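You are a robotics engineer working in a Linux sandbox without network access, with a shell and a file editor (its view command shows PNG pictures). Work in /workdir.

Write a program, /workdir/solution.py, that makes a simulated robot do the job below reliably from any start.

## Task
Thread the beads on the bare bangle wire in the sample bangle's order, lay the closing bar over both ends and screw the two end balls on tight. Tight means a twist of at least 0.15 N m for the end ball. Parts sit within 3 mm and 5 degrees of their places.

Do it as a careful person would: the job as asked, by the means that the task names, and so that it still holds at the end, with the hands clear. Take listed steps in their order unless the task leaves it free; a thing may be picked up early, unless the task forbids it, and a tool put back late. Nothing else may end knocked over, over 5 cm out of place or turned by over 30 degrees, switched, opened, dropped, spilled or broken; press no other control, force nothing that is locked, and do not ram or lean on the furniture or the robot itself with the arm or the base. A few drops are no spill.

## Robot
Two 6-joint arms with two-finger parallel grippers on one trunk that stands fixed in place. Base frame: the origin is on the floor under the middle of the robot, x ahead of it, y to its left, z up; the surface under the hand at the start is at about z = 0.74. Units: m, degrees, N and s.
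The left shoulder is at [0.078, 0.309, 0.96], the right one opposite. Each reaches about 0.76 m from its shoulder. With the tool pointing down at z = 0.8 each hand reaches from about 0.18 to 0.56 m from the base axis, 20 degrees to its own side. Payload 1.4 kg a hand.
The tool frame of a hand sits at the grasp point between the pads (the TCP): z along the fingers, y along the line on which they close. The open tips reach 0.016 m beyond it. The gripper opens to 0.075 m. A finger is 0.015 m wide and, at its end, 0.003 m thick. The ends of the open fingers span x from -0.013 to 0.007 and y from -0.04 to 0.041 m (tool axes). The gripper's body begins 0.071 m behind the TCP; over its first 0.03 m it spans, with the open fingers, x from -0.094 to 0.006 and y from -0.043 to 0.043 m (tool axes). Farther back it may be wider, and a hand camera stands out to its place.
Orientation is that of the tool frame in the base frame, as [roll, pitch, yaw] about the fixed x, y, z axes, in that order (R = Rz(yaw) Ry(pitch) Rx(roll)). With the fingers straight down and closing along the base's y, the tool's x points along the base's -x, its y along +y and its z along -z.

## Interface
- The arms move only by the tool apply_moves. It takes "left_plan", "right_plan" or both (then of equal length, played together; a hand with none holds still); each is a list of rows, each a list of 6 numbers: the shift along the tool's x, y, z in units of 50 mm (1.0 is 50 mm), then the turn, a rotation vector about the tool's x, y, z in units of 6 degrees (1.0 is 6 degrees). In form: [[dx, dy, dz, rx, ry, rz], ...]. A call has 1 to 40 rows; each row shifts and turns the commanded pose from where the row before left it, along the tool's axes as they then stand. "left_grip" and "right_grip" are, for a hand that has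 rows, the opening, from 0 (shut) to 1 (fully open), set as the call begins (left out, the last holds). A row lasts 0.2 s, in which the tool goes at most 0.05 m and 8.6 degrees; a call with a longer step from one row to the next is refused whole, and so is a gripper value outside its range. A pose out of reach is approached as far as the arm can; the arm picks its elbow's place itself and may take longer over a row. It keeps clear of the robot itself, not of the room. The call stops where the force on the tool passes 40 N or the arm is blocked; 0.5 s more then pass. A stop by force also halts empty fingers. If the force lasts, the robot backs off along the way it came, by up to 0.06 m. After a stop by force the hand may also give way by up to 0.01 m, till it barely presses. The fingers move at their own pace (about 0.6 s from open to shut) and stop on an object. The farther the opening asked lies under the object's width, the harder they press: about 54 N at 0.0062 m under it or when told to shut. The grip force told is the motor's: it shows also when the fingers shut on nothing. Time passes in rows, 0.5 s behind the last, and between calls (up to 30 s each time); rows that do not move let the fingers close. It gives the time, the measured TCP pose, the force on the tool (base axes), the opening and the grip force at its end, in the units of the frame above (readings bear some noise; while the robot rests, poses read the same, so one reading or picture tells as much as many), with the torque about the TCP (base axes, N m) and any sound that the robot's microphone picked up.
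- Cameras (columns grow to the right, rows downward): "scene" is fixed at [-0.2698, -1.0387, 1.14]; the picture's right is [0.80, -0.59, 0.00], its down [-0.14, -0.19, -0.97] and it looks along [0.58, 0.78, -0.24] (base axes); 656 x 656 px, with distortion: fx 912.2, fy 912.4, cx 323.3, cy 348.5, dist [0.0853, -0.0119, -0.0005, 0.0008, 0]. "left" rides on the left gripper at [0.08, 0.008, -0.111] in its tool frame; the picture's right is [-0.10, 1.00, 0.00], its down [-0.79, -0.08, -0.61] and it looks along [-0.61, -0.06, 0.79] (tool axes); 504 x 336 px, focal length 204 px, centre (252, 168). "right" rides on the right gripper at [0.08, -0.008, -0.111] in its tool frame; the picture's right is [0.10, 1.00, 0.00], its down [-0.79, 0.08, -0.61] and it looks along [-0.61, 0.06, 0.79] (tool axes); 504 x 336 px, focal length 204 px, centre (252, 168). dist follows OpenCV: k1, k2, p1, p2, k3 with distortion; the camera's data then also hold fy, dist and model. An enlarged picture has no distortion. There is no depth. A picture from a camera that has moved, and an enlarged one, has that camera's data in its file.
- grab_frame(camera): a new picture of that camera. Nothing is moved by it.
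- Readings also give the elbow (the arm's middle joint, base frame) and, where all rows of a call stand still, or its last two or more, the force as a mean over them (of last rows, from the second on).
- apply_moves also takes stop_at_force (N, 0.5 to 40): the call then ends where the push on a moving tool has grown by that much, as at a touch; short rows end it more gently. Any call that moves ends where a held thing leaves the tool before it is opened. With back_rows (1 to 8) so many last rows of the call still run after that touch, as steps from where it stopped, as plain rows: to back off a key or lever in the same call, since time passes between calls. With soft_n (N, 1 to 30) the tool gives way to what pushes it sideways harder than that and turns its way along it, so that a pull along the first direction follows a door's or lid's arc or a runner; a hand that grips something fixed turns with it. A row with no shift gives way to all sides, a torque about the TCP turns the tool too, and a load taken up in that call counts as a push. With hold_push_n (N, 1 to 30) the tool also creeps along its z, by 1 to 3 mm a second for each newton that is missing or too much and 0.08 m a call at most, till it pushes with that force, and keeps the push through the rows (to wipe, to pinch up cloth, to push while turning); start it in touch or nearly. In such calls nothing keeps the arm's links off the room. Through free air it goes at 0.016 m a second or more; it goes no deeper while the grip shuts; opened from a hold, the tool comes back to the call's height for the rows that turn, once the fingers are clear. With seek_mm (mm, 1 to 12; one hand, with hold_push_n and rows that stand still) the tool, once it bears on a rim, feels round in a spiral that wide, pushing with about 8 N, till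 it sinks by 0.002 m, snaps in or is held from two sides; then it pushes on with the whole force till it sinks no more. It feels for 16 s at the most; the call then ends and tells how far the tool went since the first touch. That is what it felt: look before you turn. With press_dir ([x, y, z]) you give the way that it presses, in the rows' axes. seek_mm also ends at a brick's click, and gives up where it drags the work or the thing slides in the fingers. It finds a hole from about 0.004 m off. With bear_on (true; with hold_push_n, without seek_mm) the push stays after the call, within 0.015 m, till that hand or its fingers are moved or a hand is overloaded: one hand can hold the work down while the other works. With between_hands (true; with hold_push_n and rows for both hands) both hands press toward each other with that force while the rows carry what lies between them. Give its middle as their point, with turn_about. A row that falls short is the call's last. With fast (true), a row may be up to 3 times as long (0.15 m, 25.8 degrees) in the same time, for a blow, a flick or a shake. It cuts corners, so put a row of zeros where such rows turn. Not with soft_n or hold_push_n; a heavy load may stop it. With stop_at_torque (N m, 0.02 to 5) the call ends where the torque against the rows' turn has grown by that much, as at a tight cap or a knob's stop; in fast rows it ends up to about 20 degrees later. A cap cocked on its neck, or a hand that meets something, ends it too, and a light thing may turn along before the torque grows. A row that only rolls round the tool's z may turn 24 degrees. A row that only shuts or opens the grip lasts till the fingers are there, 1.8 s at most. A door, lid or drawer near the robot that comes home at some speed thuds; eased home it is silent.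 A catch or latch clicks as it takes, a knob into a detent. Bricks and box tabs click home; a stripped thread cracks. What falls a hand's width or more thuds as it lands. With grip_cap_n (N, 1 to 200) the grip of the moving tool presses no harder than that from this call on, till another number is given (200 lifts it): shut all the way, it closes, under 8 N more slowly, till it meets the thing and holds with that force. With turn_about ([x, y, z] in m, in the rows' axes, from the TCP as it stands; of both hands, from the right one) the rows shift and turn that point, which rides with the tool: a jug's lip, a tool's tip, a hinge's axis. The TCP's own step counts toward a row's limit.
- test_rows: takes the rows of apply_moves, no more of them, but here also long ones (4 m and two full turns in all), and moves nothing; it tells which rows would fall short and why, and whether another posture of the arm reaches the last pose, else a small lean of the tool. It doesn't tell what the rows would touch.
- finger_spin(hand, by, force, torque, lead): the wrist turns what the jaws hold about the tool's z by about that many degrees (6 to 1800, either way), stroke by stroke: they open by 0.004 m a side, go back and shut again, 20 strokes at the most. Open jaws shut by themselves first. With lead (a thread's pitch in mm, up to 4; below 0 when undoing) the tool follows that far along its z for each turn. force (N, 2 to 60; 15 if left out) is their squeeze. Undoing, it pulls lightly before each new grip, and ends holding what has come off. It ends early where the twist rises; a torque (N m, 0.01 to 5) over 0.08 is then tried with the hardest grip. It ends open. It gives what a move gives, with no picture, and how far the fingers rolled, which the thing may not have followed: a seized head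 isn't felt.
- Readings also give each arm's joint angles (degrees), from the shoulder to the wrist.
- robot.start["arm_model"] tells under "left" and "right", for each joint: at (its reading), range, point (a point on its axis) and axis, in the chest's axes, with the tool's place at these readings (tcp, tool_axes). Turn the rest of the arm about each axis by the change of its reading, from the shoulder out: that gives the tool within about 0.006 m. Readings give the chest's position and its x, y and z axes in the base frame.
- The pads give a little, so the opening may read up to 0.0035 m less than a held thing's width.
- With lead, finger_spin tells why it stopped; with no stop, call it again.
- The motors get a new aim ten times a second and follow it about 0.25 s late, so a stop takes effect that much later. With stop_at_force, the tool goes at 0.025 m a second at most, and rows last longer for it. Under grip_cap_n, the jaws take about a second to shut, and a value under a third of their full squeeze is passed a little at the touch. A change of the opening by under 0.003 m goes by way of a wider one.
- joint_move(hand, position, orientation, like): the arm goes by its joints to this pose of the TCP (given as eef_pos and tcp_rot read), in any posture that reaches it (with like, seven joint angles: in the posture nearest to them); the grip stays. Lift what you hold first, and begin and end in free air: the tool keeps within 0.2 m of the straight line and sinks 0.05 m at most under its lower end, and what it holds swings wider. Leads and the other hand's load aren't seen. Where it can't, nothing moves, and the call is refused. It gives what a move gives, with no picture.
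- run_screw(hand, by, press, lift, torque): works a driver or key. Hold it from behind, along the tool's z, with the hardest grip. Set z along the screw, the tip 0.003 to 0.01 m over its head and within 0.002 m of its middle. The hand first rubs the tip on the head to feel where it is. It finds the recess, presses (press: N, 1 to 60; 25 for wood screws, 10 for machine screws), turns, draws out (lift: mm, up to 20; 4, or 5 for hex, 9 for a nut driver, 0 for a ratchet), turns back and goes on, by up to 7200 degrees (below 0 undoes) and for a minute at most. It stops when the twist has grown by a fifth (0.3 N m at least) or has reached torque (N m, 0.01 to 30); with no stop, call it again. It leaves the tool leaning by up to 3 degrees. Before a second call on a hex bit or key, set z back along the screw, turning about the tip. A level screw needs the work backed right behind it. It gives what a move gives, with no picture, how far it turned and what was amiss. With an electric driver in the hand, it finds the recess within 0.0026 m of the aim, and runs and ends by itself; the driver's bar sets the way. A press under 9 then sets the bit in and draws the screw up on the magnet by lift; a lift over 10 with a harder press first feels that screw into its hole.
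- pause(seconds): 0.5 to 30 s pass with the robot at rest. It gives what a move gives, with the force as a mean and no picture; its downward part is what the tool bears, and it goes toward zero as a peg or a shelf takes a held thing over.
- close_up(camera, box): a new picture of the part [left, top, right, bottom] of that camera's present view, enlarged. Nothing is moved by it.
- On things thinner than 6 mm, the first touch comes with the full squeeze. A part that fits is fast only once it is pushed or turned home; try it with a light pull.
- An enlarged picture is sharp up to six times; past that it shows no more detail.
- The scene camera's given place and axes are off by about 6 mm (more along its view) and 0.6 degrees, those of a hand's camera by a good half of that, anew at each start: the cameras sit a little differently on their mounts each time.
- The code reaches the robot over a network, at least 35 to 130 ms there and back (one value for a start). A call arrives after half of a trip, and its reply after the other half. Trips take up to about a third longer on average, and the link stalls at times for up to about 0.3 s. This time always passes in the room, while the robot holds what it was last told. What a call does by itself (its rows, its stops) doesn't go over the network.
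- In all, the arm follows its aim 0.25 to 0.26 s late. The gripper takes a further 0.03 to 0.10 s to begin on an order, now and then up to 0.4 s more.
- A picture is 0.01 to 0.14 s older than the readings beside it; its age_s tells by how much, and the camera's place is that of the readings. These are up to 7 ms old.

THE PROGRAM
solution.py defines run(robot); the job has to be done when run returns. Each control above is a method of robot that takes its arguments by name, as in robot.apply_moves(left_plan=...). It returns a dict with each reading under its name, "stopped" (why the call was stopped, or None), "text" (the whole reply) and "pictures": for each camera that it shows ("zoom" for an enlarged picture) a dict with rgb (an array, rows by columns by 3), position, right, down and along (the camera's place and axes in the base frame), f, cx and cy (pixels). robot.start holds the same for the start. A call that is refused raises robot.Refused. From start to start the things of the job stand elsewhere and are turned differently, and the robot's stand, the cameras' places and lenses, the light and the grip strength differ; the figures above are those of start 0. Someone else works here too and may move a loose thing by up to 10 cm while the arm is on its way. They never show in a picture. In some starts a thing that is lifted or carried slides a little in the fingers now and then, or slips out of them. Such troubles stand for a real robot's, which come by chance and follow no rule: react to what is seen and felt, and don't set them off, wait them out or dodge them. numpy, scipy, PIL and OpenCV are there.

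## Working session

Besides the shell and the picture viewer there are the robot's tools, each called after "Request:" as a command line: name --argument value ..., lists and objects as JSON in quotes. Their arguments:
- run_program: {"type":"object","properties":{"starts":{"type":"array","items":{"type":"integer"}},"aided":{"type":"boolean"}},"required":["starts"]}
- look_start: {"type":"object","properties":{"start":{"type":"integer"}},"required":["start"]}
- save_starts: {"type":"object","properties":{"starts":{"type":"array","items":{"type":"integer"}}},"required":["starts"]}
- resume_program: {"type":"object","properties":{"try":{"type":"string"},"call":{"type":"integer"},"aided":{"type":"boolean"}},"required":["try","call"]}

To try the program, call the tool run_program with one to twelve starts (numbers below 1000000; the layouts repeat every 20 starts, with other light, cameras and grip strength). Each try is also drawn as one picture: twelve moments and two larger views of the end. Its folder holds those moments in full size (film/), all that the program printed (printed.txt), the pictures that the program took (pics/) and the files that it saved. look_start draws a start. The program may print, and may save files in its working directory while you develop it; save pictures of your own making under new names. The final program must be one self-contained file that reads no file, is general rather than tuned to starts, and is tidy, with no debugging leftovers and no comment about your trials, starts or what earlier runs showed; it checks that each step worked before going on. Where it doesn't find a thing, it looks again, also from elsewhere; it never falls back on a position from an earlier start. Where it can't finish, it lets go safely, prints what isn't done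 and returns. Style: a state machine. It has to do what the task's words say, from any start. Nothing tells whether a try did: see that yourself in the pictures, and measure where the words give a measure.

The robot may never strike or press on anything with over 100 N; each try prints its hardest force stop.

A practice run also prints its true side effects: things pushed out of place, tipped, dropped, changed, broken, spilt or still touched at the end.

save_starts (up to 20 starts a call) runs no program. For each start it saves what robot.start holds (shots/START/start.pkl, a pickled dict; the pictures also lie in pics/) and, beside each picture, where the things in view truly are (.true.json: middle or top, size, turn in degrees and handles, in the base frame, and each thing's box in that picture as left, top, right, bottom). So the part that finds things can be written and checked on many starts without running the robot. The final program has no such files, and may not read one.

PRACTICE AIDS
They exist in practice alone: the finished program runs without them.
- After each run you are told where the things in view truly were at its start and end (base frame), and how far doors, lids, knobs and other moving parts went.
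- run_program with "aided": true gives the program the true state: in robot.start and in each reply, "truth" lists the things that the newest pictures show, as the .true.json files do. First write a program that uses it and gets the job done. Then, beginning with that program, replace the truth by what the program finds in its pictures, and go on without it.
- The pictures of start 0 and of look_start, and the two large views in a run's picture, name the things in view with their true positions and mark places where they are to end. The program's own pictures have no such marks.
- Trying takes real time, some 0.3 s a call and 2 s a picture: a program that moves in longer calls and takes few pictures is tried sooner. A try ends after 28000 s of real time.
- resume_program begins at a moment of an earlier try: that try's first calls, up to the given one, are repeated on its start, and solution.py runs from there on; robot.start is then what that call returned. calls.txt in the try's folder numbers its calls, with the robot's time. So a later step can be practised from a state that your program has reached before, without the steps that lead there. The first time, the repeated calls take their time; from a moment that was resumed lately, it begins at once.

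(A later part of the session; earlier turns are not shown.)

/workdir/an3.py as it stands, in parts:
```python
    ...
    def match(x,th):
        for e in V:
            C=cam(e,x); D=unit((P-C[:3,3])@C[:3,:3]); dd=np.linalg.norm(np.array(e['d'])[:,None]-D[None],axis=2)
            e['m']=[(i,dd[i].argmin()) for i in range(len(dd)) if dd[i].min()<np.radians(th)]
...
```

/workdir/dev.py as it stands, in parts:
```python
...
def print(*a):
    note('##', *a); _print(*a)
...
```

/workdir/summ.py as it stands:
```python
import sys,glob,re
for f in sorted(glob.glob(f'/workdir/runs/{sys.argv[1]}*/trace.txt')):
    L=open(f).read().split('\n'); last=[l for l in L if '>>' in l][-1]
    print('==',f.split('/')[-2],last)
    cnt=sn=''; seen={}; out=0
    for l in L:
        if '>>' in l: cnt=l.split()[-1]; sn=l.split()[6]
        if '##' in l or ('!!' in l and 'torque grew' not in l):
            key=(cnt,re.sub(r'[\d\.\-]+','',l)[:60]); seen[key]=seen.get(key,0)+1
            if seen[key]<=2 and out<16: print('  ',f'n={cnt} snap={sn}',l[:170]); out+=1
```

Request:
run_program --starts '[307,314,216,209,401,402,405,406,408,411,413,415]' --aided true

```text
start 307: the program ran to its end; ended at 1540 s after 897 calls; force stops 0; side effects: none; picture: runs/030_start307/film.png
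truly, at the start (base frame, m): teal bead middle [0.308, -0.237, 0.746], turned -103.0 degrees; white bead middle [0.576, -0.255, 0.753], turned -122.0 degrees; pink bead middle [0.415, -0.024, 0.746], turned 133.0 degrees; yellow bead middle [0.69, -0.328, 0.746], turned 57.0 degrees; white bead middle [0.682, 0.015, 0.746], turned 50.0 degrees; purple bead middle [0.352, 0.317, 0.746], turned 39.0 degrees; teal bead middle [0.368, -0.297, 0.746], turned -44.0 degrees; white bead middle [0.714, 0.062, 0.746], turned 110.0 degrees; pink bead middle [0.346, 0.002, 0.746], turned 38.0 degrees; yellow bead middle [0.408, 0.223, 0.746], turned 150.0 degrees; white bead middle [0.496, -0.344, 0.753], turned -109.0 degrees; purple bead middle [0.581, 0.09, 0.753], turned 112.0 degrees; closing bar middle [0.417, 0.389, 0.758], turned -104.0 degrees; end ball middle [0.506, 0.019, 0.748], turned 8.0 degrees; end ball middle [0.592, -0.11, 0.747], turned 78.0 degrees; small parts board middle [0.417, 0.389, 0.748], turned -104.0 degrees
truly, at the end (base frame, m): teal bead middle [0.497, -0.031, 0.789], turned -155.0 degrees; white bead middle [0.496, -0.087, 0.836], turned -143.0 degrees; pink bead middle [0.496, -0.086, 0.811], turned 162.0 degrees; yellow bead middle [0.496, -0.087, 0.824], turned 26.0 degrees; white bead middle [0.497, -0.015, 0.836], turned 81.0 degrees; purple bead middle [0.497, -0.014, 0.848], turned 48.0 degrees; teal bead middle [0.496, -0.071, 0.789], turned -43.0 degrees; white bead middle [0.497, -0.021, 0.799], turned 137.0 degrees; pink bead middle [0.497, -0.016, 0.811], turned 94.0 degrees; yellow bead middle [0.497, -0.015, 0.824], turned 170.0 degrees; white bead middle [0.496, -0.08, 0.799], turned -125.0 degrees; purple bead middle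 [0.497, -0.087, 0.848], turned 109.0 degrees; closing bar middle [0.497, -0.05, 0.857], turned 90.0 degrees; end ball middle [0.497, -0.015, 0.87], turned 23.0 degrees; end ball middle [0.496, -0.087, 0.87], turned 45.0 degrees; small parts board middle [0.417, 0.389, 0.748], turned -104.0 degrees
inspect: the white bead is not where it was
pick: the yellow bead is not where it was
inspect: the yellow bead is not where it was
pick: the white bead is not where it was
Done: the beads match the sample, the bar is on and both end balls are tight

start 314: the program ran to its end; ended at 1251 s after 789 calls; force stops 0; side effects: none; picture: runs/030_start314/film.png
truly, at the start (base frame, m): teal bead middle [0.359, -0.016, 0.746], turned 60.0 degrees; white bead middle [0.37, 0.042, 0.746], turned 9.0 degrees; pink bead middle [0.539, 0.274, 0.753], turned -146.0 degrees; yellow bead middle [0.395, 0.091, 0.746], turned -99.0 degrees; white bead middle [0.323, -0.279, 0.746], turned 134.0 degrees; purple bead middle [0.489, 0.31, 0.753], turned -2.0 degrees; teal bead middle [0.521, -0.343, 0.746], turned 155.0 degrees; white bead middle [0.23, 0.183, 0.746], turned -65.0 degrees; pink bead middle [0.615, 0.122, 0.746], turned 10.0 degrees; yellow bead middle [0.417, 0.208, 0.753], turned 61.0 degrees; white bead middle [0.636, -0.02, 0.746], turned 145.0 degrees; purple bead middle [0.484, 0.416, 0.746], turned 33.0 degrees; closing bar middle [0.669, 0.438, 0.758], turned -112.0 degrees; end ball middle [0.763, 0.118, 0.747], turned -90.0 degrees; end ball middle [0.569, -0.169, 0.754], turned -23.0 degrees; blue bead middle [0.495, 0.275, 0.753], turned -87.0 degrees
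truly, at the end (base frame, m): teal bead middle [0.496, 0.072, 0.789], turned 136.0 degrees; white bead middle [0.498, 0.088, 0.836], turned 67.0 degrees; pink bead middle [0.497, 0.087, 0.811], turned -132.0 degrees; yellow bead middle [0.492, 0.016, 0.824], turned -84.0 degrees; white bead middle [0.492, 0.023, 0.799], turned 67.0 degrees; purple bead middle [0.492, 0.016, 0.848], turned -33.0 degrees; teal bead middle [0.493, 0.032, 0.789], turned 154.0 degrees; white bead middle [0.497, 0.082, 0.799], turned -133.0 degrees; pink bead middle [0.492, 0.017, 0.811], turned 10.0 degrees; yellow bead middle [0.497, 0.088, 0.824], turned 93.0 degrees; white bead middle [0.492, 0.017, 0.836], turned 102.0 degrees; purple bead middle [0.497, 0.089, 0.848], turned 40.0 degrees; closing bar middle [0.495, 0.053, 0.857], turned 86.0 degrees; end ball middle [0.497, 0.088, 0.87], turned -56.0 degrees; end ball middle [0.492, 0.016, 0.87], turned 5.0 degrees; blue bead middle [0.495, 0.275, 0.753], turned -87.0 degrees
Done: the beads match the sample, the bar is on and both end balls are tight

start 216: the program ran to its end; ended at 1412 s after 863 calls; force stops 0; side effects: none; picture: runs/030_start216/film.png
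truly, at the start (base frame, m): teal bead middle [0.354, -0.058, 0.746], turned 9.0 degrees; white bead middle [0.44, -0.255, 0.748], turned 168.0 degrees; pink bead middle [0.32, 0.416, 0.746], turned -76.0 degrees; yellow bead middle [0.632, 0.044, 0.746], turned -128.0 degrees; white bead middle [0.29, -0.088, 0.746], turned -87.0 degrees; purple bead middle [0.549, 0.252, 0.753], turned -145.0 degrees; teal bead middle [0.378, -0.144, 0.746], turned -174.0 degrees; white bead middle [0.64, 0.184, 0.746], turned 1.0 degrees; pink bead middle [0.402, 0.332, 0.748], turned -107.0 degrees; yellow bead middle [0.409, 0.382, 0.746], turned -73.0 degrees; white bead middle [0.541, -0.245, 0.753], turned 131.0 degrees; purple bead middle [0.684, 0.359, 0.746], turned 138.0 degrees; closing bar middle [0.549, 0.474, 0.758], turned -96.0 degrees; end ball middle [0.284, 0.128, 0.747], turned -77.0 degrees; end ball middle [0.633, -0.064, 0.747], turned 111.0 degrees; red bead middle [0.457, -0.059, 0.753], turned -92.0 degrees
truly, at the end (base frame, m): teal bead middle [0.498, 0.07, 0.789], turned 70.0 degrees; white bead middle [0.496, 0.013, 0.836], turned -150.0 degrees; pink bead middle [0.498, 0.085, 0.811], turned -106.0 degrees; yellow bead middle [0.496, 0.014, 0.824], turned -100.0 degrees; white bead middle [0.498, 0.085, 0.836], turned -9.0 degrees; purple bead middle [0.496, 0.014, 0.848], turned -151.0 degrees; teal bead middle [0.497, 0.03, 0.789], turned 154.0 degrees; white bead middle [0.498, 0.079, 0.799], turned 34.0 degrees; pink bead middle [0.496, 0.014, 0.812], turned -126.0 degrees; yellow bead middle [0.498, 0.085, 0.825], turned -33.0 degrees; white bead middle [0.496, 0.02, 0.799], turned 132.0 degrees; purple bead middle [0.498, 0.085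, 0.848], turned 151.0 degrees; closing bar middle [0.496, 0.049, 0.857], turned 89.0 degrees; end ball middle [0.498, 0.086, 0.87], turned -77.0 degrees; end ball middle [0.496, 0.014, 0.87], turned 154.0 degrees; blue bead middle [0.501, 0.277, 0.753], turned -90.0 degrees
inspect: the white bead is not where it was
inspect: the white bead is not where it was
pick: the fingers missed the white bead
inspect: the white bead is not where it was
choose: no white bead is in sight
Done: the beads match the sample, the bar is on and both end balls are tight

start 209: the program ran to its end; ended at 1171 s after 745 calls; force stops 0; side effects: none; picture: runs/030_start209/film.png
truly, at the start (base frame, m): teal bead middle [0.326, -0.239, 0.746], turned 7.0 degrees; white bead middle [0.649, -0.292, 0.746], turned 58.0 degrees; pink bead middle [0.4, 0.0, 0.746], turned 4.0 degrees; yellow bead middle [0.55, -0.228, 0.753], turned -11.0 degrees; white bead middle [0.631, -0.342, 0.746], turned 27.0 degrees; purple bead middle [0.676, 0.252, 0.746], turned -29.0 degrees; teal bead middle [0.302, -0.093, 0.746], turned -16.0 degrees; white bead middle [0.284, 0.085, 0.746], turned -153.0 degrees; pink bead middle [0.604, -0.059, 0.746], turned -48.0 degrees; yellow bead middle [0.601, -0.103, 0.746], turned 35.0 degrees; white bead middle [0.555, -0.183, 0.753], turned 27.0 degrees; purple bead middle [0.556, 0.287, 0.746], turned -157.0 degrees; closing bar middle [0.521, 0.356, 0.758], turned -68.0 degrees; end ball middle [0.322, 0.062, 0.747], turned -11.0 degrees; end ball middle [0.455, -0.397, 0.747], turned 117.0 degrees; bead dish middle [0.478, 0.516, 0.76], turned -90.0 degrees
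truly, at the end (base frame, m): teal bead middle [0.496, -0.07, 0.789], turned -33.0 degrees; white bead middle [0.496, -0.087, 0.836], turned 38.0 degrees; pink bead middle [0.498, -0.015, 0.811], turned -15.0 degrees; yellow bead middle [0.495, -0.086, 0.824], turned -47.0 degrees; white bead middle [0.496, -0.08, 0.799], turned 8.0 degrees; purple bead middle [0.496, -0.087, 0.848], turned -49.0 degrees; teal bead middle [0.498, -0.03, 0.789], turned 58.0 degrees; white bead middle [0.498, -0.021, 0.799], turned 172.0 degrees; pink bead middle [0.495, -0.085, 0.811], turned -103.0 degrees; yellow bead middle [0.498, -0.014, 0.824], turned 34.0 degrees; white bead middle [0.498, -0.014, 0.836], turned 39.0 degrees; purple bead middle [0.498, -0.014, 0.848], turned -158.0 degrees; closing bar middle [0.497, -0.05, 0.857], turned -92.0 degrees; end ball middle [0.498, -0.014, 0.87], turned -34.0 degrees; end ball middle [0.495, -0.086, 0.87], turned 120.0 degrees; bead dish middle [0.478, 0.516, 0.76], turned -90.0 degrees
Done: the beads match the sample, the bar is on and both end balls are tight

start 401: the program ran to its end; ended at 1250 s after 790 calls; force stops 0; side effects: none; picture: runs/030_start401/film.png
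truly, at the start (base frame, m): teal bead middle [0.531, -0.195, 0.753], turned 175.0 degrees; white bead middle [0.351, -0.433, 0.746], turned 75.0 degrees; pink bead middle [0.382, 0.038, 0.746], turned 178.0 degrees; yellow bead middle [0.391, -0.218, 0.746], turned 144.0 degrees; white bead middle [0.577, -0.106, 0.746], turned 179.0 degrees; purple bead middle [0.65, -0.038, 0.746], turned -70.0 degrees; teal bead middle [0.462, -0.466, 0.746], turned 108.0 degrees; white bead middle [0.746, 0.225, 0.746], turned -71.0 degrees; pink bead middle [0.692, 0.32, 0.746], turned 156.0 degrees; yellow bead middle [0.579, 0.14, 0.753], turned 77.0 degrees; white bead middle [0.696, -0.121, 0.746], turned 42.0 degrees; purple bead middle [0.443, 0.304, 0.746], turned 25.0 degrees; closing bar middle [0.505, 0.366, 0.758], turned -109.0 degrees; end ball middle [0.395, 0.164, 0.747], turned 144.0 degrees; end ball middle [0.346, -0.208, 0.747], turned 151.0 degrees; red bead middle [0.451, -0.171, 0.753], turned -90.0 degrees
truly, at the end (base frame, m): teal bead middle [0.496, -0.028, 0.789], turned 177.0 degrees; white bead middle [0.495, -0.078, 0.799], turned 130.0 degrees; pink bead middle [0.496, -0.083, 0.811], turned -161.0 degrees; yellow bead middle [0.496, -0.084, 0.824], turned 111.0 degrees; white bead middle [0.496, -0.012, 0.836], turned -175.0 degrees; purple bead middle [0.495, -0.085, 0.848], turned -112.0 degrees; teal bead middle [0.496, -0.068, 0.789], turned 137.0 degrees; white bead middle [0.496, -0.018, 0.799], turned -58.0 degrees; pink bead middle [0.496, -0.013, 0.811], turned -178.0 degrees; yellow bead middle [0.497, -0.011, 0.824], turned 116.0 degrees; white bead middle [0.496, -0.084, 0.836], turned 17.0 degrees; purple bead middle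 [0.496, -0.012, 0.848], turned 52.0 degrees; closing bar middle [0.495, -0.049, 0.857], turned 89.0 degrees; end ball middle [0.496, -0.012, 0.87], turned 175.0 degrees; end ball middle [0.496, -0.084, 0.87], turned 115.0 degrees; bead dish middle [0.478, 0.516, 0.76], turned -90.0 degrees
pick: the white bead is not where it was
pick: the white bead is not where it was
inspect: the white bead is not where it was
start_ball: the end ball has not caught the thread
Done: the beads match the sample, the bar is on and both end balls are tight

start 402: the program ran to its end; ended at 1401 s after 847 calls; force stops 0; side effects: none; picture: runs/030_start402/film.png
truly, at the start (base frame, m): teal bead middle [0.415, -0.102, 0.746], turned 154.0 degrees; white bead middle [0.303, -0.26, 0.746], turned 110.0 degrees; pink bead middle [0.421, 0.224, 0.753], turned 165.0 degrees; yellow bead middle [0.358, -0.059, 0.746], turned -53.0 degrees; white bead middle [0.297, -0.166, 0.746], turned 36.0 degrees; purple bead middle [0.468, 0.228, 0.753], turned -27.0 degrees; teal bead middle [0.571, -0.233, 0.753], turned 70.0 degrees; white bead middle [0.32, -0.004, 0.746], turned -117.0 degrees; pink bead middle [0.326, 0.132, 0.746], turned -139.0 degrees; yellow bead middle [0.376, 0.276, 0.746], turned -7.0 degrees; white bead middle [0.682, -0.108, 0.746], turned 140.0 degrees; purple bead middle [0.613, -0.006, 0.746], turned -169.0 degrees; closing bar middle [0.522, 0.387, 0.758], turned -103.0 degrees; end ball middle [0.613, -0.084, 0.747], turned 85.0 degrees; end ball middle [0.613, -0.181, 0.747], turned 77.0 degrees; bare bangle wire middle [0.498, -0.05, 0.821], turned -90.0 degrees
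truly, at the end (base frame, m): teal bead middle [0.497, -0.029, 0.789], turned 158.0 degrees; white bead middle [0.495, -0.079, 0.799], turned 29.0 degrees; pink bead middle [0.498, -0.014, 0.811], turned -171.0 degrees; yellow bead middle [0.494, -0.086, 0.824], turned -22.0 degrees; white bead middle [0.495, -0.086, 0.836], turned 70.0 degrees; purple bead middle [0.498, -0.013, 0.848], turned 1.0 degrees; teal bead middle [0.495, -0.069, 0.789], turned 20.0 degrees; white bead middle [0.498, -0.02, 0.799], turned -158.0 degrees; pink bead middle [0.494, -0.085, 0.811], turned 138.0 degrees; yellow bead middle [0.498, -0.013, 0.824], turned 11.0 degrees; white bead middle [0.498, -0.013, 0.836], turned 136.0 degrees; purple bead middle [0.495, -0.085, 0.848], turned -170.0 degrees; closing bar middle [0.497, -0.048, 0.857], turned 87.0 degrees; end ball middle [0.498, -0.013, 0.87], turned 64.0 degrees; end ball middle [0.494, -0.085, 0.87], turned 160.0 degrees; bead dish middle [0.478, 0.516, 0.76], turned -90.0 degrees
pick: the white bead is not where it was
inspect: the white bead is not where it was
run_down: the right hand does not get to its place
Done: the beads match the sample, the bar is on and both end balls are tight

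start 405: the program ran to its end; ended at 1264 s after 794 calls; force stops 0; side effects: none; picture: runs/030_start405/film.png
truly, at the start (base frame, m): teal bead middle [0.373, -0.335, 0.746], turned 124.0 degrees; white bead middle [0.343, -0.434, 0.746], turned -154.0 degrees; pink bead middle [0.251, 0.072, 0.746], turned 3.0 degrees; yellow bead middle [0.471, -0.443, 0.746], turned 172.0 degrees; white bead middle [0.651, -0.049, 0.746], turned 52.0 degrees; purple bead middle [0.435, 0.326, 0.746], turned 105.0 degrees; teal bead middle [0.309, -0.086, 0.746], turned 121.0 degrees; white bead middle [0.36, 0.131, 0.746], turned -120.0 degrees; pink bead middle [0.546, 0.2, 0.753], turned -77.0 degrees; yellow bead middle [0.68, -0.1, 0.746], turned -92.0 degrees; white bead middle [0.599, -0.278, 0.753], turned 115.0 degrees; purple bead middle [0.549, 0.251, 0.753], turned -143.0 degrees; closing bar middle [0.568, 0.362, 0.758], turned -74.0 degrees; end ball middle [0.372, 0.302, 0.747], turned 91.0 degrees; end ball middle [0.54, -0.294, 0.754], turned -68.0 degrees; orange bead middle [0.467, -0.274, 0.753], turned -87.0 degrees
truly, at the end (base frame, m): teal bead middle [0.495, -0.069, 0.789], turned 117.0 degrees; white bead middle [0.494, -0.079, 0.799], turned -161.0 degrees; pink bead middle [0.494, -0.084, 0.811], turned 16.0 degrees; yellow bead middle [0.494, -0.085, 0.824], turned 166.0 degrees; white bead middle [0.496, -0.014, 0.836], turned 39.0 degrees; purple bead middle [0.496, -0.014, 0.848], turned 120.0 degrees; teal bead middle [0.496, -0.029, 0.789], turned -175.0 degrees; white bead middle [0.496, -0.02, 0.799], turned -74.0 degrees; pink bead middle [0.496, -0.014, 0.811], turned -41.0 degrees; yellow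 bead middle [0.496, -0.013, 0.824], turned -96.0 degrees; white bead middle [0.494, -0.085, 0.836], turned 90.0 degrees; purple bead middle [0.494, -0.086, 0.848], turned -157.0 degrees; closing bar middle [0.494, -0.05, 0.857], turned -91.0 degrees; end ball middle [0.496, -0.013, 0.87], turned 119.0 degrees; end ball middle [0.494, -0.085, 0.87], turned -70.0 degrees; bead dish middle [0.478, 0.516, 0.76], turned -90.0 degrees
pick: the pink bead is not where it was
inspect: the pink bead is not where it was
Done: the beads match the sample, the bar is on and both end balls are tight

start 406: the program ran to its end; ended at 1484 s after 890 calls; force stops 0; side effects: none; picture: runs/030_start406/film.png
truly, at the start (base frame, m): teal bead middle [0.59, -0.29, 0.753], turned -131.0 degrees; white bead middle [0.373, -0.279, 0.746], turned -29.0 degrees; pink bead middle [0.803, 0.261, 0.746], turned 65.0 degrees; yellow bead middle [0.585, -0.199, 0.753], turned 49.0 degrees; white bead middle [0.59, -0.127, 0.748], turned 178.0 degrees; purple bead middle [0.477, 0.047, 0.753], turned 121.0 degrees; teal bead middle [0.414, -0.057, 0.746], turned -17.0 degrees; white bead middle [0.46, 0.299, 0.746], turned 106.0 degrees; pink bead middle [0.507, 0.116, 0.753], turned 76.0 degrees; yellow bead middle [0.345, -0.068, 0.746], turned 163.0 degrees; white bead middle [0.372, -0.325, 0.746], turned -175.0 degrees; purple bead middle [0.668, 0.042, 0.746], turned -87.0 degrees; closing bar middle [0.464, 0.391, 0.758], turned -102.0 degrees; end ball middle [0.378, 0.1, 0.747], turned -122.0 degrees; end ball middle [0.385, -0.147, 0.747], turned 4.0 degrees; small parts board middle [0.464, 0.391, 0.748], turned -102.0 degrees
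truly, at the end (base frame, m): teal bead middle [0.547, -0.067, 0.789], turned -172.0 degrees; white bead middle [0.546, -0.083, 0.836], turned -54.0 degrees; pink bead middle [0.547, -0.012, 0.811], turned 82.0 degrees; yellow bead middle [0.546, -0.083, 0.824], turned 19.0 degrees; white bead middle [0.547, -0.012, 0.836], turned -171.0 degrees; purple bead middle [0.547, -0.011, 0.848], turned 163.0 degrees; teal bead middle [0.547, -0.027, 0.789], turned 35.0 degrees; white bead middle [0.547, -0.018, 0.799], turned 121.0 degrees; pink bead middle [0.546, -0.082, 0.811], turned 83.0 degrees; yellow bead middle [0.547, -0.011, 0.824], turned 140.0 degrees; white bead middle [0.546, -0.077, 0.799], turned 164.0 degrees; purple bead middle [0.546, -0.084, 0.848], turned -86.0 degrees; closing bar middle [0.546, -0.048, 0.857], turned 90.0 degrees; end ball middle [0.547, -0.012, 0.87], turned -73.0 degrees; end ball middle [0.546, -0.084, 0.87], turned -24.0 degrees; small parts board middle [0.464, 0.391, 0.748], turned -102.0 degrees
inspect: the pink bead is not where it was
run_down: the right hand does not get to its place
Done: the beads match the sample, the bar is on and both end balls are tight

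start 408: the program ran to its end; ended at 1270 s after 793 calls; force stops 0; side effects: none; picture: runs/030_start408/film.png
truly, at the start (base frame, m): teal bead middle [0.54, -0.381, 0.746], turned 52.0 degrees; white bead middle [0.413, -0.04, 0.746], turned 62.0 degrees; pink bead middle [0.585, 0.287, 0.746], turned 75.0 degrees; yellow bead middle [0.498, -0.282, 0.753], turned -174.0 degrees; white bead middle [0.398, -0.206, 0.746], turned 76.0 degrees; purple bead middle [0.464, 0.276, 0.748], turned -54.0 degrees; teal bead middle [0.619, -0.044, 0.746], turned 109.0 degrees; white bead middle [0.634, 0.012, 0.746], turned 165.0 degrees; pink bead middle [0.419, 0.11, 0.753], turned -159.0 degrees; yellow bead middle [0.3, -0.033, 0.746], turned -52.0 degrees; white bead middle [0.649, -0.159, 0.746], turned 13.0 degrees; purple bead middle [0.577, 0.044, 0.753], turned 60.0 degrees; closing bar middle [0.438, 0.377, 0.758], turned -105.0 degrees; end ball middle [0.272, 0.119, 0.747], turned 31.0 degrees; end ball middle [0.29, -0.166, 0.747], turned 5.0 degrees; red bead middle [0.463, -0.156, 0.753], turned -90.0 degrees
truly, at the end (base frame, m): teal bead middle [0.497, -0.07, 0.789], turned 19.0 degrees; white bead middle [0.5, -0.014, 0.836], turned 126.0 degrees; pink bead middle [0.499, -0.015, 0.811], turned 91.0 degrees; yellow bead middle [0.496, -0.086, 0.824], turned 166.0 degrees; white bead middle [0.496, -0.079, 0.799], turned 33.0 degrees; purple bead middle [0.499, -0.014, 0.848], turned 136.0 degrees; teal bead middle [0.499, -0.03, 0.789], turned 81.0 degrees; white bead middle [0.499, -0.021, 0.799], turned -158.0 degrees; pink bead middle [0.496, -0.085, 0.811], turned -158.0 degrees; yellow bead middle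 [0.5, -0.014, 0.824], turned 24.0 degrees; white bead middle [0.496, -0.086, 0.836], turned -24.0 degrees; purple bead middle [0.496, -0.086, 0.848], turned 64.0 degrees; closing bar middle [0.499, -0.049, 0.857], turned 87.0 degrees; end ball middle [0.499, -0.014, 0.87], turned -14.0 degrees; end ball middle [0.496, -0.086, 0.87], turned 51.0 degrees; small parts board middle [0.438, 0.377, 0.748], turned -105.0 degrees
Done: the beads match the sample, the bar is on and both end balls are tight

start 411: the program ran to its end; ended at 1319 s after 815 calls; force stops 0; side effects: none; picture: runs/030_start411/film.png
truly, at the start (base frame, m): teal bead middle [0.66, 0.061, 0.746], turned 101.0 degrees; white bead middle [0.58, -0.337, 0.746], turned -9.0 degrees; pink bead middle [0.282, 0.326, 0.746], turned 151.0 degrees; yellow bead middle [0.434, -0.237, 0.753], turned -101.0 degrees; white bead middle [0.349, -0.018, 0.746], turned -166.0 degrees; purple bead middle [0.38, 0.297, 0.746], turned 44.0 degrees; teal bead middle [0.582, 0.086, 0.746], turned 39.0 degrees; white bead middle [0.541, 0.19, 0.753], turned -87.0 degrees; pink bead middle [0.647, 0.458, 0.746], turned -77.0 degrees; yellow bead middle [0.433, 0.212, 0.748], turned -98.0 degrees; white bead middle [0.363, -0.16, 0.746], turned -166.0 degrees; purple bead middle [0.386, 0.044, 0.746], turned 62.0 degrees; closing bar middle [0.536, 0.476, 0.758], turned -84.0 degrees; end ball middle [0.591, 0.229, 0.754], turned 131.0 degrees; end ball middle [0.613, -0.033, 0.747], turned -138.0 degrees; red bead middle [0.448, -0.069, 0.753], turned -84.0 degrees
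truly, at the end (base frame, m): teal bead middle [0.495, 0.031, 0.789], turned 112.0 degrees; white bead middle [0.496, 0.021, 0.799], turned -23.0 degrees; pink bead middle [0.495, 0.016, 0.811], turned 66.0 degrees; yellow bead middle [0.496, 0.014, 0.824], turned -133.0 degrees; white bead middle [0.495, 0.087, 0.836], turned 165.0 degrees; purple bead middle [0.495, 0.086, 0.848], turned 90.0 degrees; teal bead middle [0.495, 0.071, 0.789], turned 71.0 degrees; white bead middle [0.495, 0.08, 0.799], turned -45.0 degrees; pink bead middle [0.495, 0.086, 0.811], turned -71.0 degrees; yellow bead middle [0.494, 0.087, 0.824], turned 148.0 degrees; white bead middle [0.495, 0.015, 0.836], turned 148.0 degrees; purple bead middle [0.495, 0.014, 0.848], turned 79.0 degrees; closing bar middle [0.496, 0.05, 0.857], turned 90.0 degrees; end ball middle [0.495, 0.087, 0.87], turned 168.0 degrees; end ball middle [0.495, 0.015, 0.87], turned -124.0 degrees; bead dish middle [0.518, -0.528, 0.76], turned -90.0 degrees
Done: the beads match the sample, the bar is on and both end balls are tight

start 413: the program ran to its end; ended at 1210 s after 750 calls; force stops 0; side effects: none; picture: runs/030_start413/film.png
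truly, at the start (base frame, m): teal bead middle [0.557, -0.28, 0.753], turned 175.0 degrees; white bead middle [0.528, -0.167, 0.753], turned -145.0 degrees; pink bead middle [0.301, 0.158, 0.746], turned -61.0 degrees; yellow bead middle [0.414, -0.053, 0.746], turned -171.0 degrees; white bead middle [0.489, -0.297, 0.753], turned -138.0 degrees; purple bead middle [0.355, -0.012, 0.746], turned -40.0 degrees; teal bead middle [0.684, -0.074, 0.746], turned 142.0 degrees; white bead middle [0.61, 0.191, 0.746], turned 139.0 degrees; pink bead middle [0.406, 0.202, 0.753], turned 158.0 degrees; yellow bead middle [0.724, 0.149, 0.746], turned -12.0 degrees; white bead middle [0.356, -0.103, 0.746], turned 28.0 degrees; purple bead middle [0.323, 0.196, 0.746], turned -62.0 degrees; closing bar middle [0.51, 0.328, 0.758], turned -83.0 degrees; end ball middle [0.664, 0.132, 0.747], turned -124.0 degrees; end ball middle [0.652, -0.237, 0.747], turned -78.0 degrees; bead dish middle [0.478, 0.516, 0.76], turned -90.0 degrees
truly, at the end (base frame, m): teal bead middle [0.494, -0.071, 0.789], turned 157.0 degrees; white bead middle [0.493, -0.086, 0.836], turned 166.0 degrees; pink bead middle [0.493, -0.086, 0.811], turned -150.0 degrees; yellow bead middle [0.493, -0.087, 0.824], turned -148.0 degrees; white bead middle [0.494, -0.08, 0.799], turned -175.0 degrees; purple bead middle [0.493, -0.086, 0.848], turned -16.0 degrees; teal bead middle [0.496, -0.031, 0.789], turned 156.0 degrees; white bead middle [0.497, -0.021, 0.799], turned -178.0 degrees; pink bead middle [0.497, -0.016, 0.811], turned -169.0 degrees; yellow bead middle [0.498, -0.014, 0.824], turned 20.0 degrees; white bead middle [0.497, -0.015, 0.836], turned 11.0 degrees; purple bead middle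 [0.497, -0.014, 0.848], turned 2.0 degrees; closing bar middle [0.495, -0.05, 0.857], turned 87.0 degrees; end ball middle [0.497, -0.015, 0.87], turned -81.0 degrees; end ball middle [0.493, -0.087, 0.87], turned -96.0 degrees; orange bead middle [0.451, -0.282, 0.753], turned -91.0 degrees
Done: the beads match the sample, the bar is on and both end balls are tight

start 415: the program ran to its end; ended at 1203 s after 742 calls; force stops 0; side effects: none; picture: runs/030_start415/film.png
truly, at the start (base frame, m): teal bead middle [0.374, -0.328, 0.746], turned -31.0 degrees; white bead middle [0.685, -0.287, 0.746], turned -169.0 degrees; pink bead middle [0.381, 0.137, 0.746], turned 86.0 degrees; yellow bead middle [0.634, -0.333, 0.746], turned -14.0 degrees; white bead middle [0.396, -0.293, 0.746], turned -81.0 degrees; purple bead middle [0.372, 0.035, 0.746], turned -31.0 degrees; teal bead middle [0.546, -0.368, 0.753], turned -86.0 degrees; white bead middle [0.595, -0.099, 0.746], turned 83.0 degrees; pink bead middle [0.681, -0.001, 0.746], turned -178.0 degrees; yellow bead middle [0.335, 0.213, 0.746], turned -120.0 degrees; white bead middle [0.568, -0.404, 0.753], turned 119.0 degrees; purple bead middle [0.585, -0.058, 0.746], turned 36.0 degrees; closing bar middle [0.525, 0.343, 0.758], turned -120.0 degrees; end ball middle [0.292, -0.022, 0.747], turned -34.0 degrees; end ball middle [0.378, -0.35, 0.748], turned -86.0 degrees; red bead middle [0.451, -0.221, 0.753], turned -90.0 degrees
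truly, at the end (base frame, m): teal bead middle [0.496, -0.082, 0.789], turned 52.0 degrees; white bead middle [0.497, -0.066, 0.836], turned -151.0 degrees; pink bead middle [0.497, -0.067, 0.811], turned 127.0 degrees; yellow bead middle [0.493, -0.138, 0.824], turned -38.0 degrees; white bead middle [0.494, -0.138, 0.836], turned -107.0 degrees; purple bead middle [0.497, -0.066, 0.848], turned 14.0 degrees; teal bead middle [0.494, -0.122, 0.789], turned -105.0 degrees; white bead middle [0.496, -0.072, 0.799], turned 41.0 degrees; pink bead middle [0.493, -0.137, 0.811], turned -177.0 degrees; yellow bead middle [0.496, -0.066, 0.824], turned -74.0 degrees; white bead middle [0.494, -0.132, 0.799], turned 84.0 degrees; purple bead middle [0.494, -0.138, 0.848], turned -63.0 degrees; closing bar middle [0.496, -0.102, 0.857], turned 87.0 degrees; end ball middle [0.497, -0.066, 0.87], turned 46.0 degrees; end ball middle [0.493, -0.138, 0.87], turned -124.0 degrees; orange bead middle [0.454, -0.327, 0.753], turned -90.0 degrees
Done: the beads match the sample, the bar is on and both end balls are tight
```

```bash
cd /workdir && cp -r src old/src_030; python3 summ.py 030; for r in runs/030*; do echo $r; grep "stroke 0.2\|stroke 0.17" -B3 $r/trace.txt | grep "\] stroke" | awk '{printf "   %s %s tot=%s M=%s;", $3,$4,$5,$(NF-1)} $3==0.17{print ""}'; done
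```

```text
== 030_start209 [200] >> finish call 742 snap 176 t=1161 real=1603 15
   n=15 snap=176 [201] ## Done: the beads match the sample, the bar is on and both end balls are tight
== 030_start216 [241] >> finish call 860 snap 198 t=1402 real=1735 15
   n=2 snap=22 [47] ## inspect: the white bead is not where it was
   n=2 snap=25 [49] ## inspect: the white bead is not where it was
   n=3 snap=39 [61] ## pick: the fingers missed the white bead
   n=3 snap=42 [63] ## inspect: the white bead is not where it was
   n=9 snap=104 [116] ## choose: no white bead is in sight
   n=15 snap=198 [242] ## Done: the beads match the sample, the bar is on and both end balls are tight
== 030_start307 [240] >> finish call 894 snap 226 t=1529 real=1767 15
   n=2 snap=26 [51] ## inspect: the white bead is not where it was
   n=7 snap=80 [97] ## pick: the yellow bead is not where it was
   n=7 snap=83 [99] ## inspect: the yellow bead is not where it was
   n=8 snap=97 [109] ## pick: the white bead is not where it was
   n=15 snap=226 [241] ## Done: the beads match the sample, the bar is on and both end balls are tight
== 030_start314 [206] >> finish call 786 snap 181 t=1241 real=1630 15
   n=15 snap=181 [207] ## Done: the beads match the sample, the bar is on and both end balls are tight
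== 030_start401 [212] >> finish call 787 snap 195 t=1240 real=1717 15
   n=2 snap=24 [47] ## pick: the white bead is not where it was
   n=3 snap=38 [57] ## pick: the white bead is not where it was
   n=3 snap=41 [59] ## inspect: the white bead is not where it was
   n=13 snap=139 [149] ## start_ball: the end ball has not caught the thread
   n=15 snap=195 [213] ## Done: the beads match the sample, the bar is on and both end balls are tight
== 030_start402 [220] >> finish call 844 snap 199 t=1391 real=1742 15
   n=9 snap=87 [103] ## pick: the white bead is not where it was
   n=9 snap=90 [105] ## inspect: the white bead is not where it was
   n=13 snap=141 [156] ## run_down: the right hand does not get to its place
   n=15 snap=199 [221] ## Done: the beads match the sample, the bar is on and both end balls are tight
== 030_start405 [205] >> finish call 791 snap 186 t=1254 real=1628 15
   n=5 snap=51 [71] ## pick: the pink bead is not where it was
   n=5 snap=54 [73] ## inspect: the pink bead is not where it was
   n=15 snap=186 [206] ## Done: the beads match the sample, the bar is on and both end balls are tight
== 030_start406 [229] >> finish call 887 snap 208 t=1474 real=1780 15
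   n=4 snap=44 [67] ## inspect: the pink bead is not where it was
   n=13 snap=168 [184] ## run_down: the right hand does not get to its place
   n=15 snap=208 [230] ## Done: the beads match the sample, the bar is on and both end balls are tight
== 030_start408 [204] >> finish call 790 snap 182 t=1260 real=1683 15
   n=15 snap=182 [205] ## Done: the beads match the sample, the bar is on and both end balls are tight
== 030_start411 [206] >> finish call 812 snap 184 t=1309 real=1657 15
   n=15 snap=184 [207] ## Done: the beads match the sample, the bar is on and both end balls are tight
== 030_start413 [195] >> finish call 747 snap 172 t=1200 real=1570 15
   n=15 snap=172 [196] ## Done: the beads match the sample, the bar is on and both end balls are tight
== 030_start415 [195] >> finish call 739 snap 172 t=1194 real=1544 15
   n=15 snap=172 [196] ## Done: the beads match the sample, the bar is on and both end balls are tight
runs/030_start209
   0.1 24.8 tot=1942 M=-0.066;   0.2 14.7 tot=1957 M=0.076;   0.17 11.9 tot=1969 M=0.072;
   0.2 1.2 tot=2107 M=-0.021;   0.17 1.6 tot=2109 M=0.115;
   0.2 1.6 tot=2119 M=0.121;   0.17 0.9 tot=2120 M=0.095;
runs/030_start216
   0.2 3.9 tot=2107 M=-0.007;   0.17 1.1 tot=2108 M=0.053;
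   0.2 4.8 tot=2128 M=0.082;   0.17 0.8 tot=2129 M=0.082;
runs/030_start307
   0.2 4.0 tot=2153 M=0.093;   0.17 1.0 tot=2154 M=0.111;
   0.2 4.8 tot=2129 M=0.044;   0.17 0.5 tot=2129 M=0.158;
runs/030_start314
   0.1 100.7 tot=2118 M=-0.132;   0.2 13.7 tot=2131 M=0.258;   0.17 0.8 tot=2132 M=0.061;
   0.2 1.7 tot=2124 M=0.064;   0.17 0.9 tot=2125 M=0.042;
runs/030_start401
   0.2 11.6 tot=2113 M=-0.024;   0.17 0.5 tot=2114 M=0.106;
   0.2 1.0 tot=2121 M=0.172;   0.17 0.4 tot=2122 M=0.132;
runs/030_start402
   0.1 7.8 tot=1156 M=-0.161;   0.2 14.8 tot=1171 M=0.121;   0.17 11.7 tot=1183 M=0.016;
   0.1 124.8 tot=1436 M=-0.142;   0.2 13.0 tot=1449 M=0.286;   0.17 1.1 tot=1450 M=0.118;
   0.2 3.2 tot=2119 M=0.037;   0.17 0.5 tot=2119 M=0.083;
runs/030_start405
   0.2 8.6 tot=2113 M=-0.058;   0.17 0.6 tot=2114 M=0.103;
   0.2 4.7 tot=2135 M=0.073;   0.17 0.6 tot=2136 M=0.132;
runs/030_start406
   0.2 6.3 tot=478 M=0.07;   0.17 0.6 tot=479 M=0.031;
   0.2 1.5 tot=2122 M=0.138;   0.17 0.5 tot=2122 M=0.09;
runs/030_start408
   0.2 12.3 tot=2131 M=0.083;   0.17 0.7 tot=2132 M=0.122;
   0.2 0.1 tot=2119 M=0.133;   0.17 0.5 tot=2120 M=0.099;
runs/030_start411
   0.2 6.5 tot=2109 M=-0.101;   0.17 0.7 tot=2110 M=0.014;
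   0.2 0.3 tot=2119 M=0.131;   0.17 0.6 tot=2120 M=0.123;
runs/030_start413
   0.2 11.3 tot=2120 M=0.06;   0.17 0.6 tot=2120 M=0.034;
   0.2 7.4 tot=2122 M=0.054;   0.17 1.1 tot=2123 M=-0.006;
runs/030_start415
   0.2 10.4 tot=2120 M=0.141;   0.17 1.3 tot=2121 M=-0.039;
   0.2 1.7 tot=2123 M=0.039;   0.17 0.7 tot=2123 M=0.043;
```

```bash
cd /workdir && ls runs/030_start408; grep -n "torque grew" -B1 -A1 runs/030_start408/trace.txt | cut -c1-260; grep -n "run_down: the right" -B14 -A8 runs/030_start402/trace.txt | cut -c1-200;  grep -n "run_down: the right" -B8 -A8 runs/030_start406/trace.txt | cut -c1-200
```

```text
calls.txt
film
film.png
log.pkl
moves.pkl
pics
printed.txt
snaps.pkl
solution.py
trace.txt
500-[170]   ball 0.93 [495.99 -19.78 866.43] [ 0.09 -0.27  0.09] [ 3.60 -0.84 14.30]
501:[170] !! stroke stopped in row 14 (right hand): the torque grew by the amount asked; the commanded pose is now the measured one
502-[170] stroke 0.1 105.6 2119 [-1.15  0.34 -0.03] [ 3.70  4.30  1.40] -0.099 0.015
--
504-[171]   ball 0.92 [493.76 -18.78 867.06] [-0.35  0.32 -0.39] [ 5.60 -0.22 14.81]
505:[171] !! stroke stopped in row 10 (right hand): the torque grew by the amount asked; the commanded pose is now the measured one
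506-[171] stroke 0.2 12.3 2131 [ 1.19 -0.06  0.35] [ 0.90 -0.20 -0.90] 0.083 0.015
507-[172]   ball 0.89 [494.42 -18.85 867.09] [ 0.70 -0.10  0.01] [ 3.12 -0.53 13.62]
508:[172] !! stroke stopped in row 3 (right hand): the torque grew by the amount asked; the commanded pose is now the measured one
509-[172] stroke 0.17 0.7 2132 [ 0.17 -0.54  0.22] [ 0.70  0.00 -0.60] 0.122 0.015
--
588-[201]   ball 0.83 [493.18 -90.47 865.46] [-1.03  1.63 -0.44] [  4.28   0.10  13.79]
589:[201] !! stroke stopped in row 14 (right hand): the torque grew by the amount asked; the commanded pose is now the measured one
590-[201] stroke 0.1 105.8 2119 [ 1.04 -1.22 -0.81] [ 1.80  2.30  1.70] -0.076 0.015
--
592-[202]   ball 0.91 [492.04 -90.47 867.27] [ 1.18 -1.16  0.73] [  2.68   1.17  12.03]
593:[202] !! stroke stopped in row 3 (right hand): the torque grew by the amount asked; the commanded pose is now the measured one
594-[202] stroke 0.2 0.1 2119 [-0.20  0.03  0.53] [ 0.20 -0.90 -0.80] 0.133 0.015
595-[203]   ball 0.94 [491.17 -90.06 867.20] [-0.85  0.37 -0.08] [  5.55   0.62  12.81]
596:[203] !! stroke stopped in row 3 (right hand): the torque grew by the amount asked; the commanded pose is now the measured one
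597-[203] stroke 0.17 0.5 2120 [ 0.20 -0.65 -0.36] [-0.40  0.00  0.70] 0.099 0.015
439-[151] >> run_down call 488 snap 137 t=754 real=750 13
440-[152]   ball 0.96 [494.09 -10.38 869.30] [ 0.17 -0.79 -0.11] [ 2.81 -2.95 11.71]
441-[152] stroke 0.1 135.6 271 [-3.11  0.42 -4.81] [-6.90 -8.20 -0.80] 0.118 0.015
442-[152] >> run_down call 497 snap 138 t=770 real=777 13
443-[153]   ball 0.94 [494.17 -10.30 868.90] [ 0.08  0.08 -0.40] [ 1.18 -1.69 11.56]
444-[153] stroke 0.1 135.4 406 [-2.13 -0.40 -0.24] [ 2.70  2.50 -0.70] 0.044 0.015
445-[153] >> run_down call 503 snap 139 t=783 real=800 13
446-[154]   ball 0.97 [493.73 -10.03 868.90] [-0.44  0.27 -0.00] [ 2.56 -1.31 13.69]
447-[154] stroke 0.1 135.5 542 [-1.95 -0.10  0.59] [ 4.70  4.60  0.40] 0.086 0.015
448-[154] >> run_down call 511 snap 140 t=799 real=824 13
449-[155]   ball 0.92 [493.98 -10.21 868.39] [ 0.25 -0.18 -0.51] [ 3.98 -1.05 12.75]
450-[155] stroke 0.1 135.9 678 [-0.94 -1.39 -2.78] [-12.20 -12.30  -1.00] 0.105 0.015
451-[155] >> run_down call 518 snap 141 t=813 real=847 13
452-[156]   ball 0.97 [494.07 -10.26 867.91] [ 0.09 -0.04 -0.49] [ 3.30 -3.15 12.06]
453:[156] ## run_down: the right hand does not get to its place
454-[156] >> recover call 525 snap 142 t=821 real=851 13
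455-[156] >> find_wire call 527 snap 143 t=823 real=852 13
456-[157] wire 0.583 [493.96 -44.09 864.34] 2.163
457-[157] check end ball 0.85 [ 0.72  1.47  1.46] ball
458-[157] >> measure_swing call 529 snap 144 t=828 real=857 13
459-[157] strokes right 97.987 -30.013
460-[158]   ball 0.91 [491.55  -6.44 868.77] [-1.06  1.67 -1.57] [  8.95   0.84  18.74]
461-[159]   ball 0.97 [490.78  -9.03 869.15] [-0.77 -2.59  0.38] [ 4.86 -1.10 11.49]
513-[181] >> run_down call 637 snap 166 t=1055 real=1066 13
514-[182]   ball 0.9 [542.76 -13.69 868.38] [ 0.34 -0.16 -0.35] [ 4.26 -0.48 13.91]
515-[182] stroke 0.1 95.9 1535 [-0.57  1.01 -2.60] [-13.90 -13.50   0.80] 0.284 0.015
516-[182] >> run_down call 643 snap 167 t=1065 real=1084 13
517-[183]   ball 0.95 [542.68 -13.80 868.19] [-0.08 -0.11 -0.19] [ 4.69 -0.13 14.24]
518-[183] stroke 0.1 96.1 1631 [ 0.34 -0.01 -0.11] [ 12.90   9.70   2.50] -0.145 0.015
519-[183] >> run_down call 651 snap 168 t=1079 real=1104 13
520-[184]   ball 0.91 [542.73 -13.40 868.35] [ 0.05  0.41  0.17] [ 3.82 -1.11 13.93]
521:[184] ## run_down: the right hand does not get to its place
522-[184] >> recover call 658 snap 169 t=1086 real=1108 13
523-[184] >> find_wire call 660 snap 170 t=1089 real=1110 13
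524-[185] wire 0.574 [543.32 -47.22 865.25] 0.95
525-[185] check end ball 0.84 [ 0.51  0.40  0.70] ball
526-[185] >> measure_swing call 662 snap 171 t=1093 real=1114 13
527-[185] strokes right 78.898 -17.102
528-[186]   ball 0.9 [542.21  -9.56 870.61] [-0.52  1.67 -0.64] [ 13.48   0.71  22.05]
529-[187]   ball 0.92 [541.16 -12.03 869.06] [-1.04 -2.48 -1.55] [ 4.08 -2.60  9.49]
```

View /workdir/runs/030_start408/film.png

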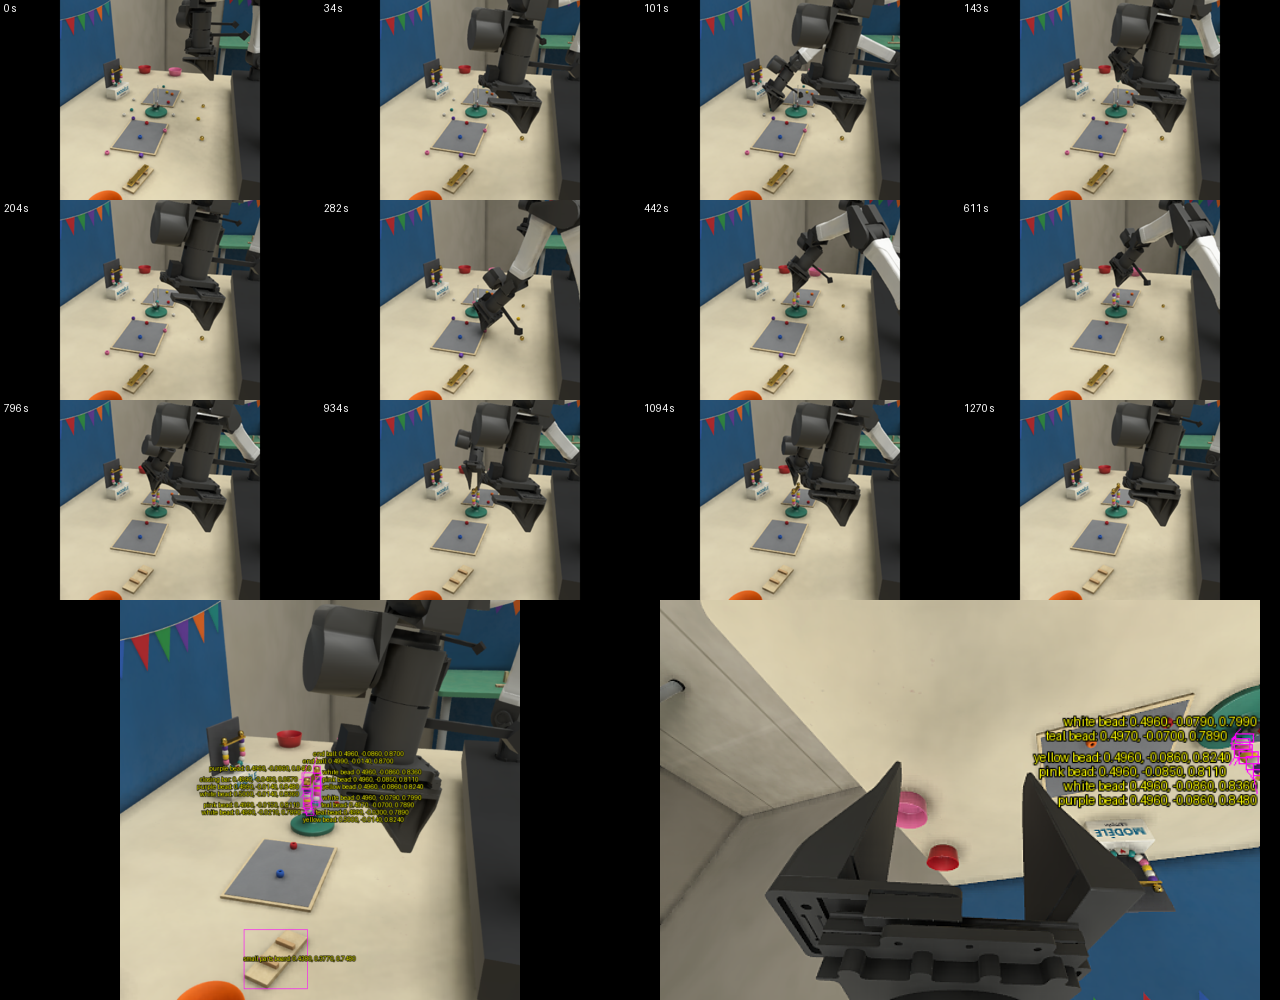

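```bash
cd /workdir && for f in runs/0[12]*/trace.txt; do python3 - "$f" <<'E'
import sys,re
W=[[float(x) for x in re.findall(r'-?\d+\.?\d*',l.split('wire')[1])] for l in open(sys.argv[1]) if re.match(r'\[\d+\] wire ',l)]
W=[w for w in W if len(w)==5 and w[1]<620]
if len(W)>1:
    d=[round(b-a,1) for a,b in zip(W[0],W[-1])]
    if abs(d[1])>7 or abs(d[2])>8 or abs(d[4])>7: print(sys.argv[1],d)
E
done; ls runs | grep "02[01]"; tail -5 runs/021*/trace.txt | cut -c1-200
```

```text
runs/024_start111/trace.txt [-0.6, 15.6, -32.6, -9.5, 55.6]
020_start0
021_start0
[4] TURN 74 75.9 [ 1.45  1.93  0.07] [ 5.70  2.30  0.30] [-0.02  0.12  0.34] 0.356 [-0.32 -0.48 -1.69 -1.27  0.04 -0.42] 54.2 0.015 [([0.496, -0.013, 0.87], -163.0), ([0.496, -0.049, 0.821], -89.0)]
[4] TURN 66 68.3 [ 1.81  1.87 -0.53] [-8.00 -5.20 -2.10] [ 0.17 -0.12  0.38] 0.362 [ 0.47  1.55  3.24  2.12 -0.32 -0.09] 53.8 0.015 [([0.496, -0.013, 0.87], -168.0), ([0.496, -0.049, 0.821], -90.0)]
[4] TURN 58 59.6 [ 5.40 -1.42  0.04] [ 1.90 -0.10 -1.40] [ 0.09  0.08  0.27] 0.28 [-0.32  0.61  0.06 -0.17 -0.02 -0.21] 53.7 0.015 [([0.5, -0.016, 0.87], -176.0), ([0.494, -0.052, 0.821], -99.0)]
[4] TURN 50 50.9 [ 6.78 -4.57  0.75] [ 7.80  2.60 -1.10] [ 0.04  0.10  0.16] 0.231 [-0.95  0.05 -1.87 -1.54  0.24 -0.24] 54.0 0.015 [([0.501, -0.02, 0.87], 176.0), ([0.49, -0.055, 0.821], -107.0)]
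[4] open [([0.501, -0.02, 0.87], 176.0), ([0.49, -0.055, 0.821], -107.0)]
```

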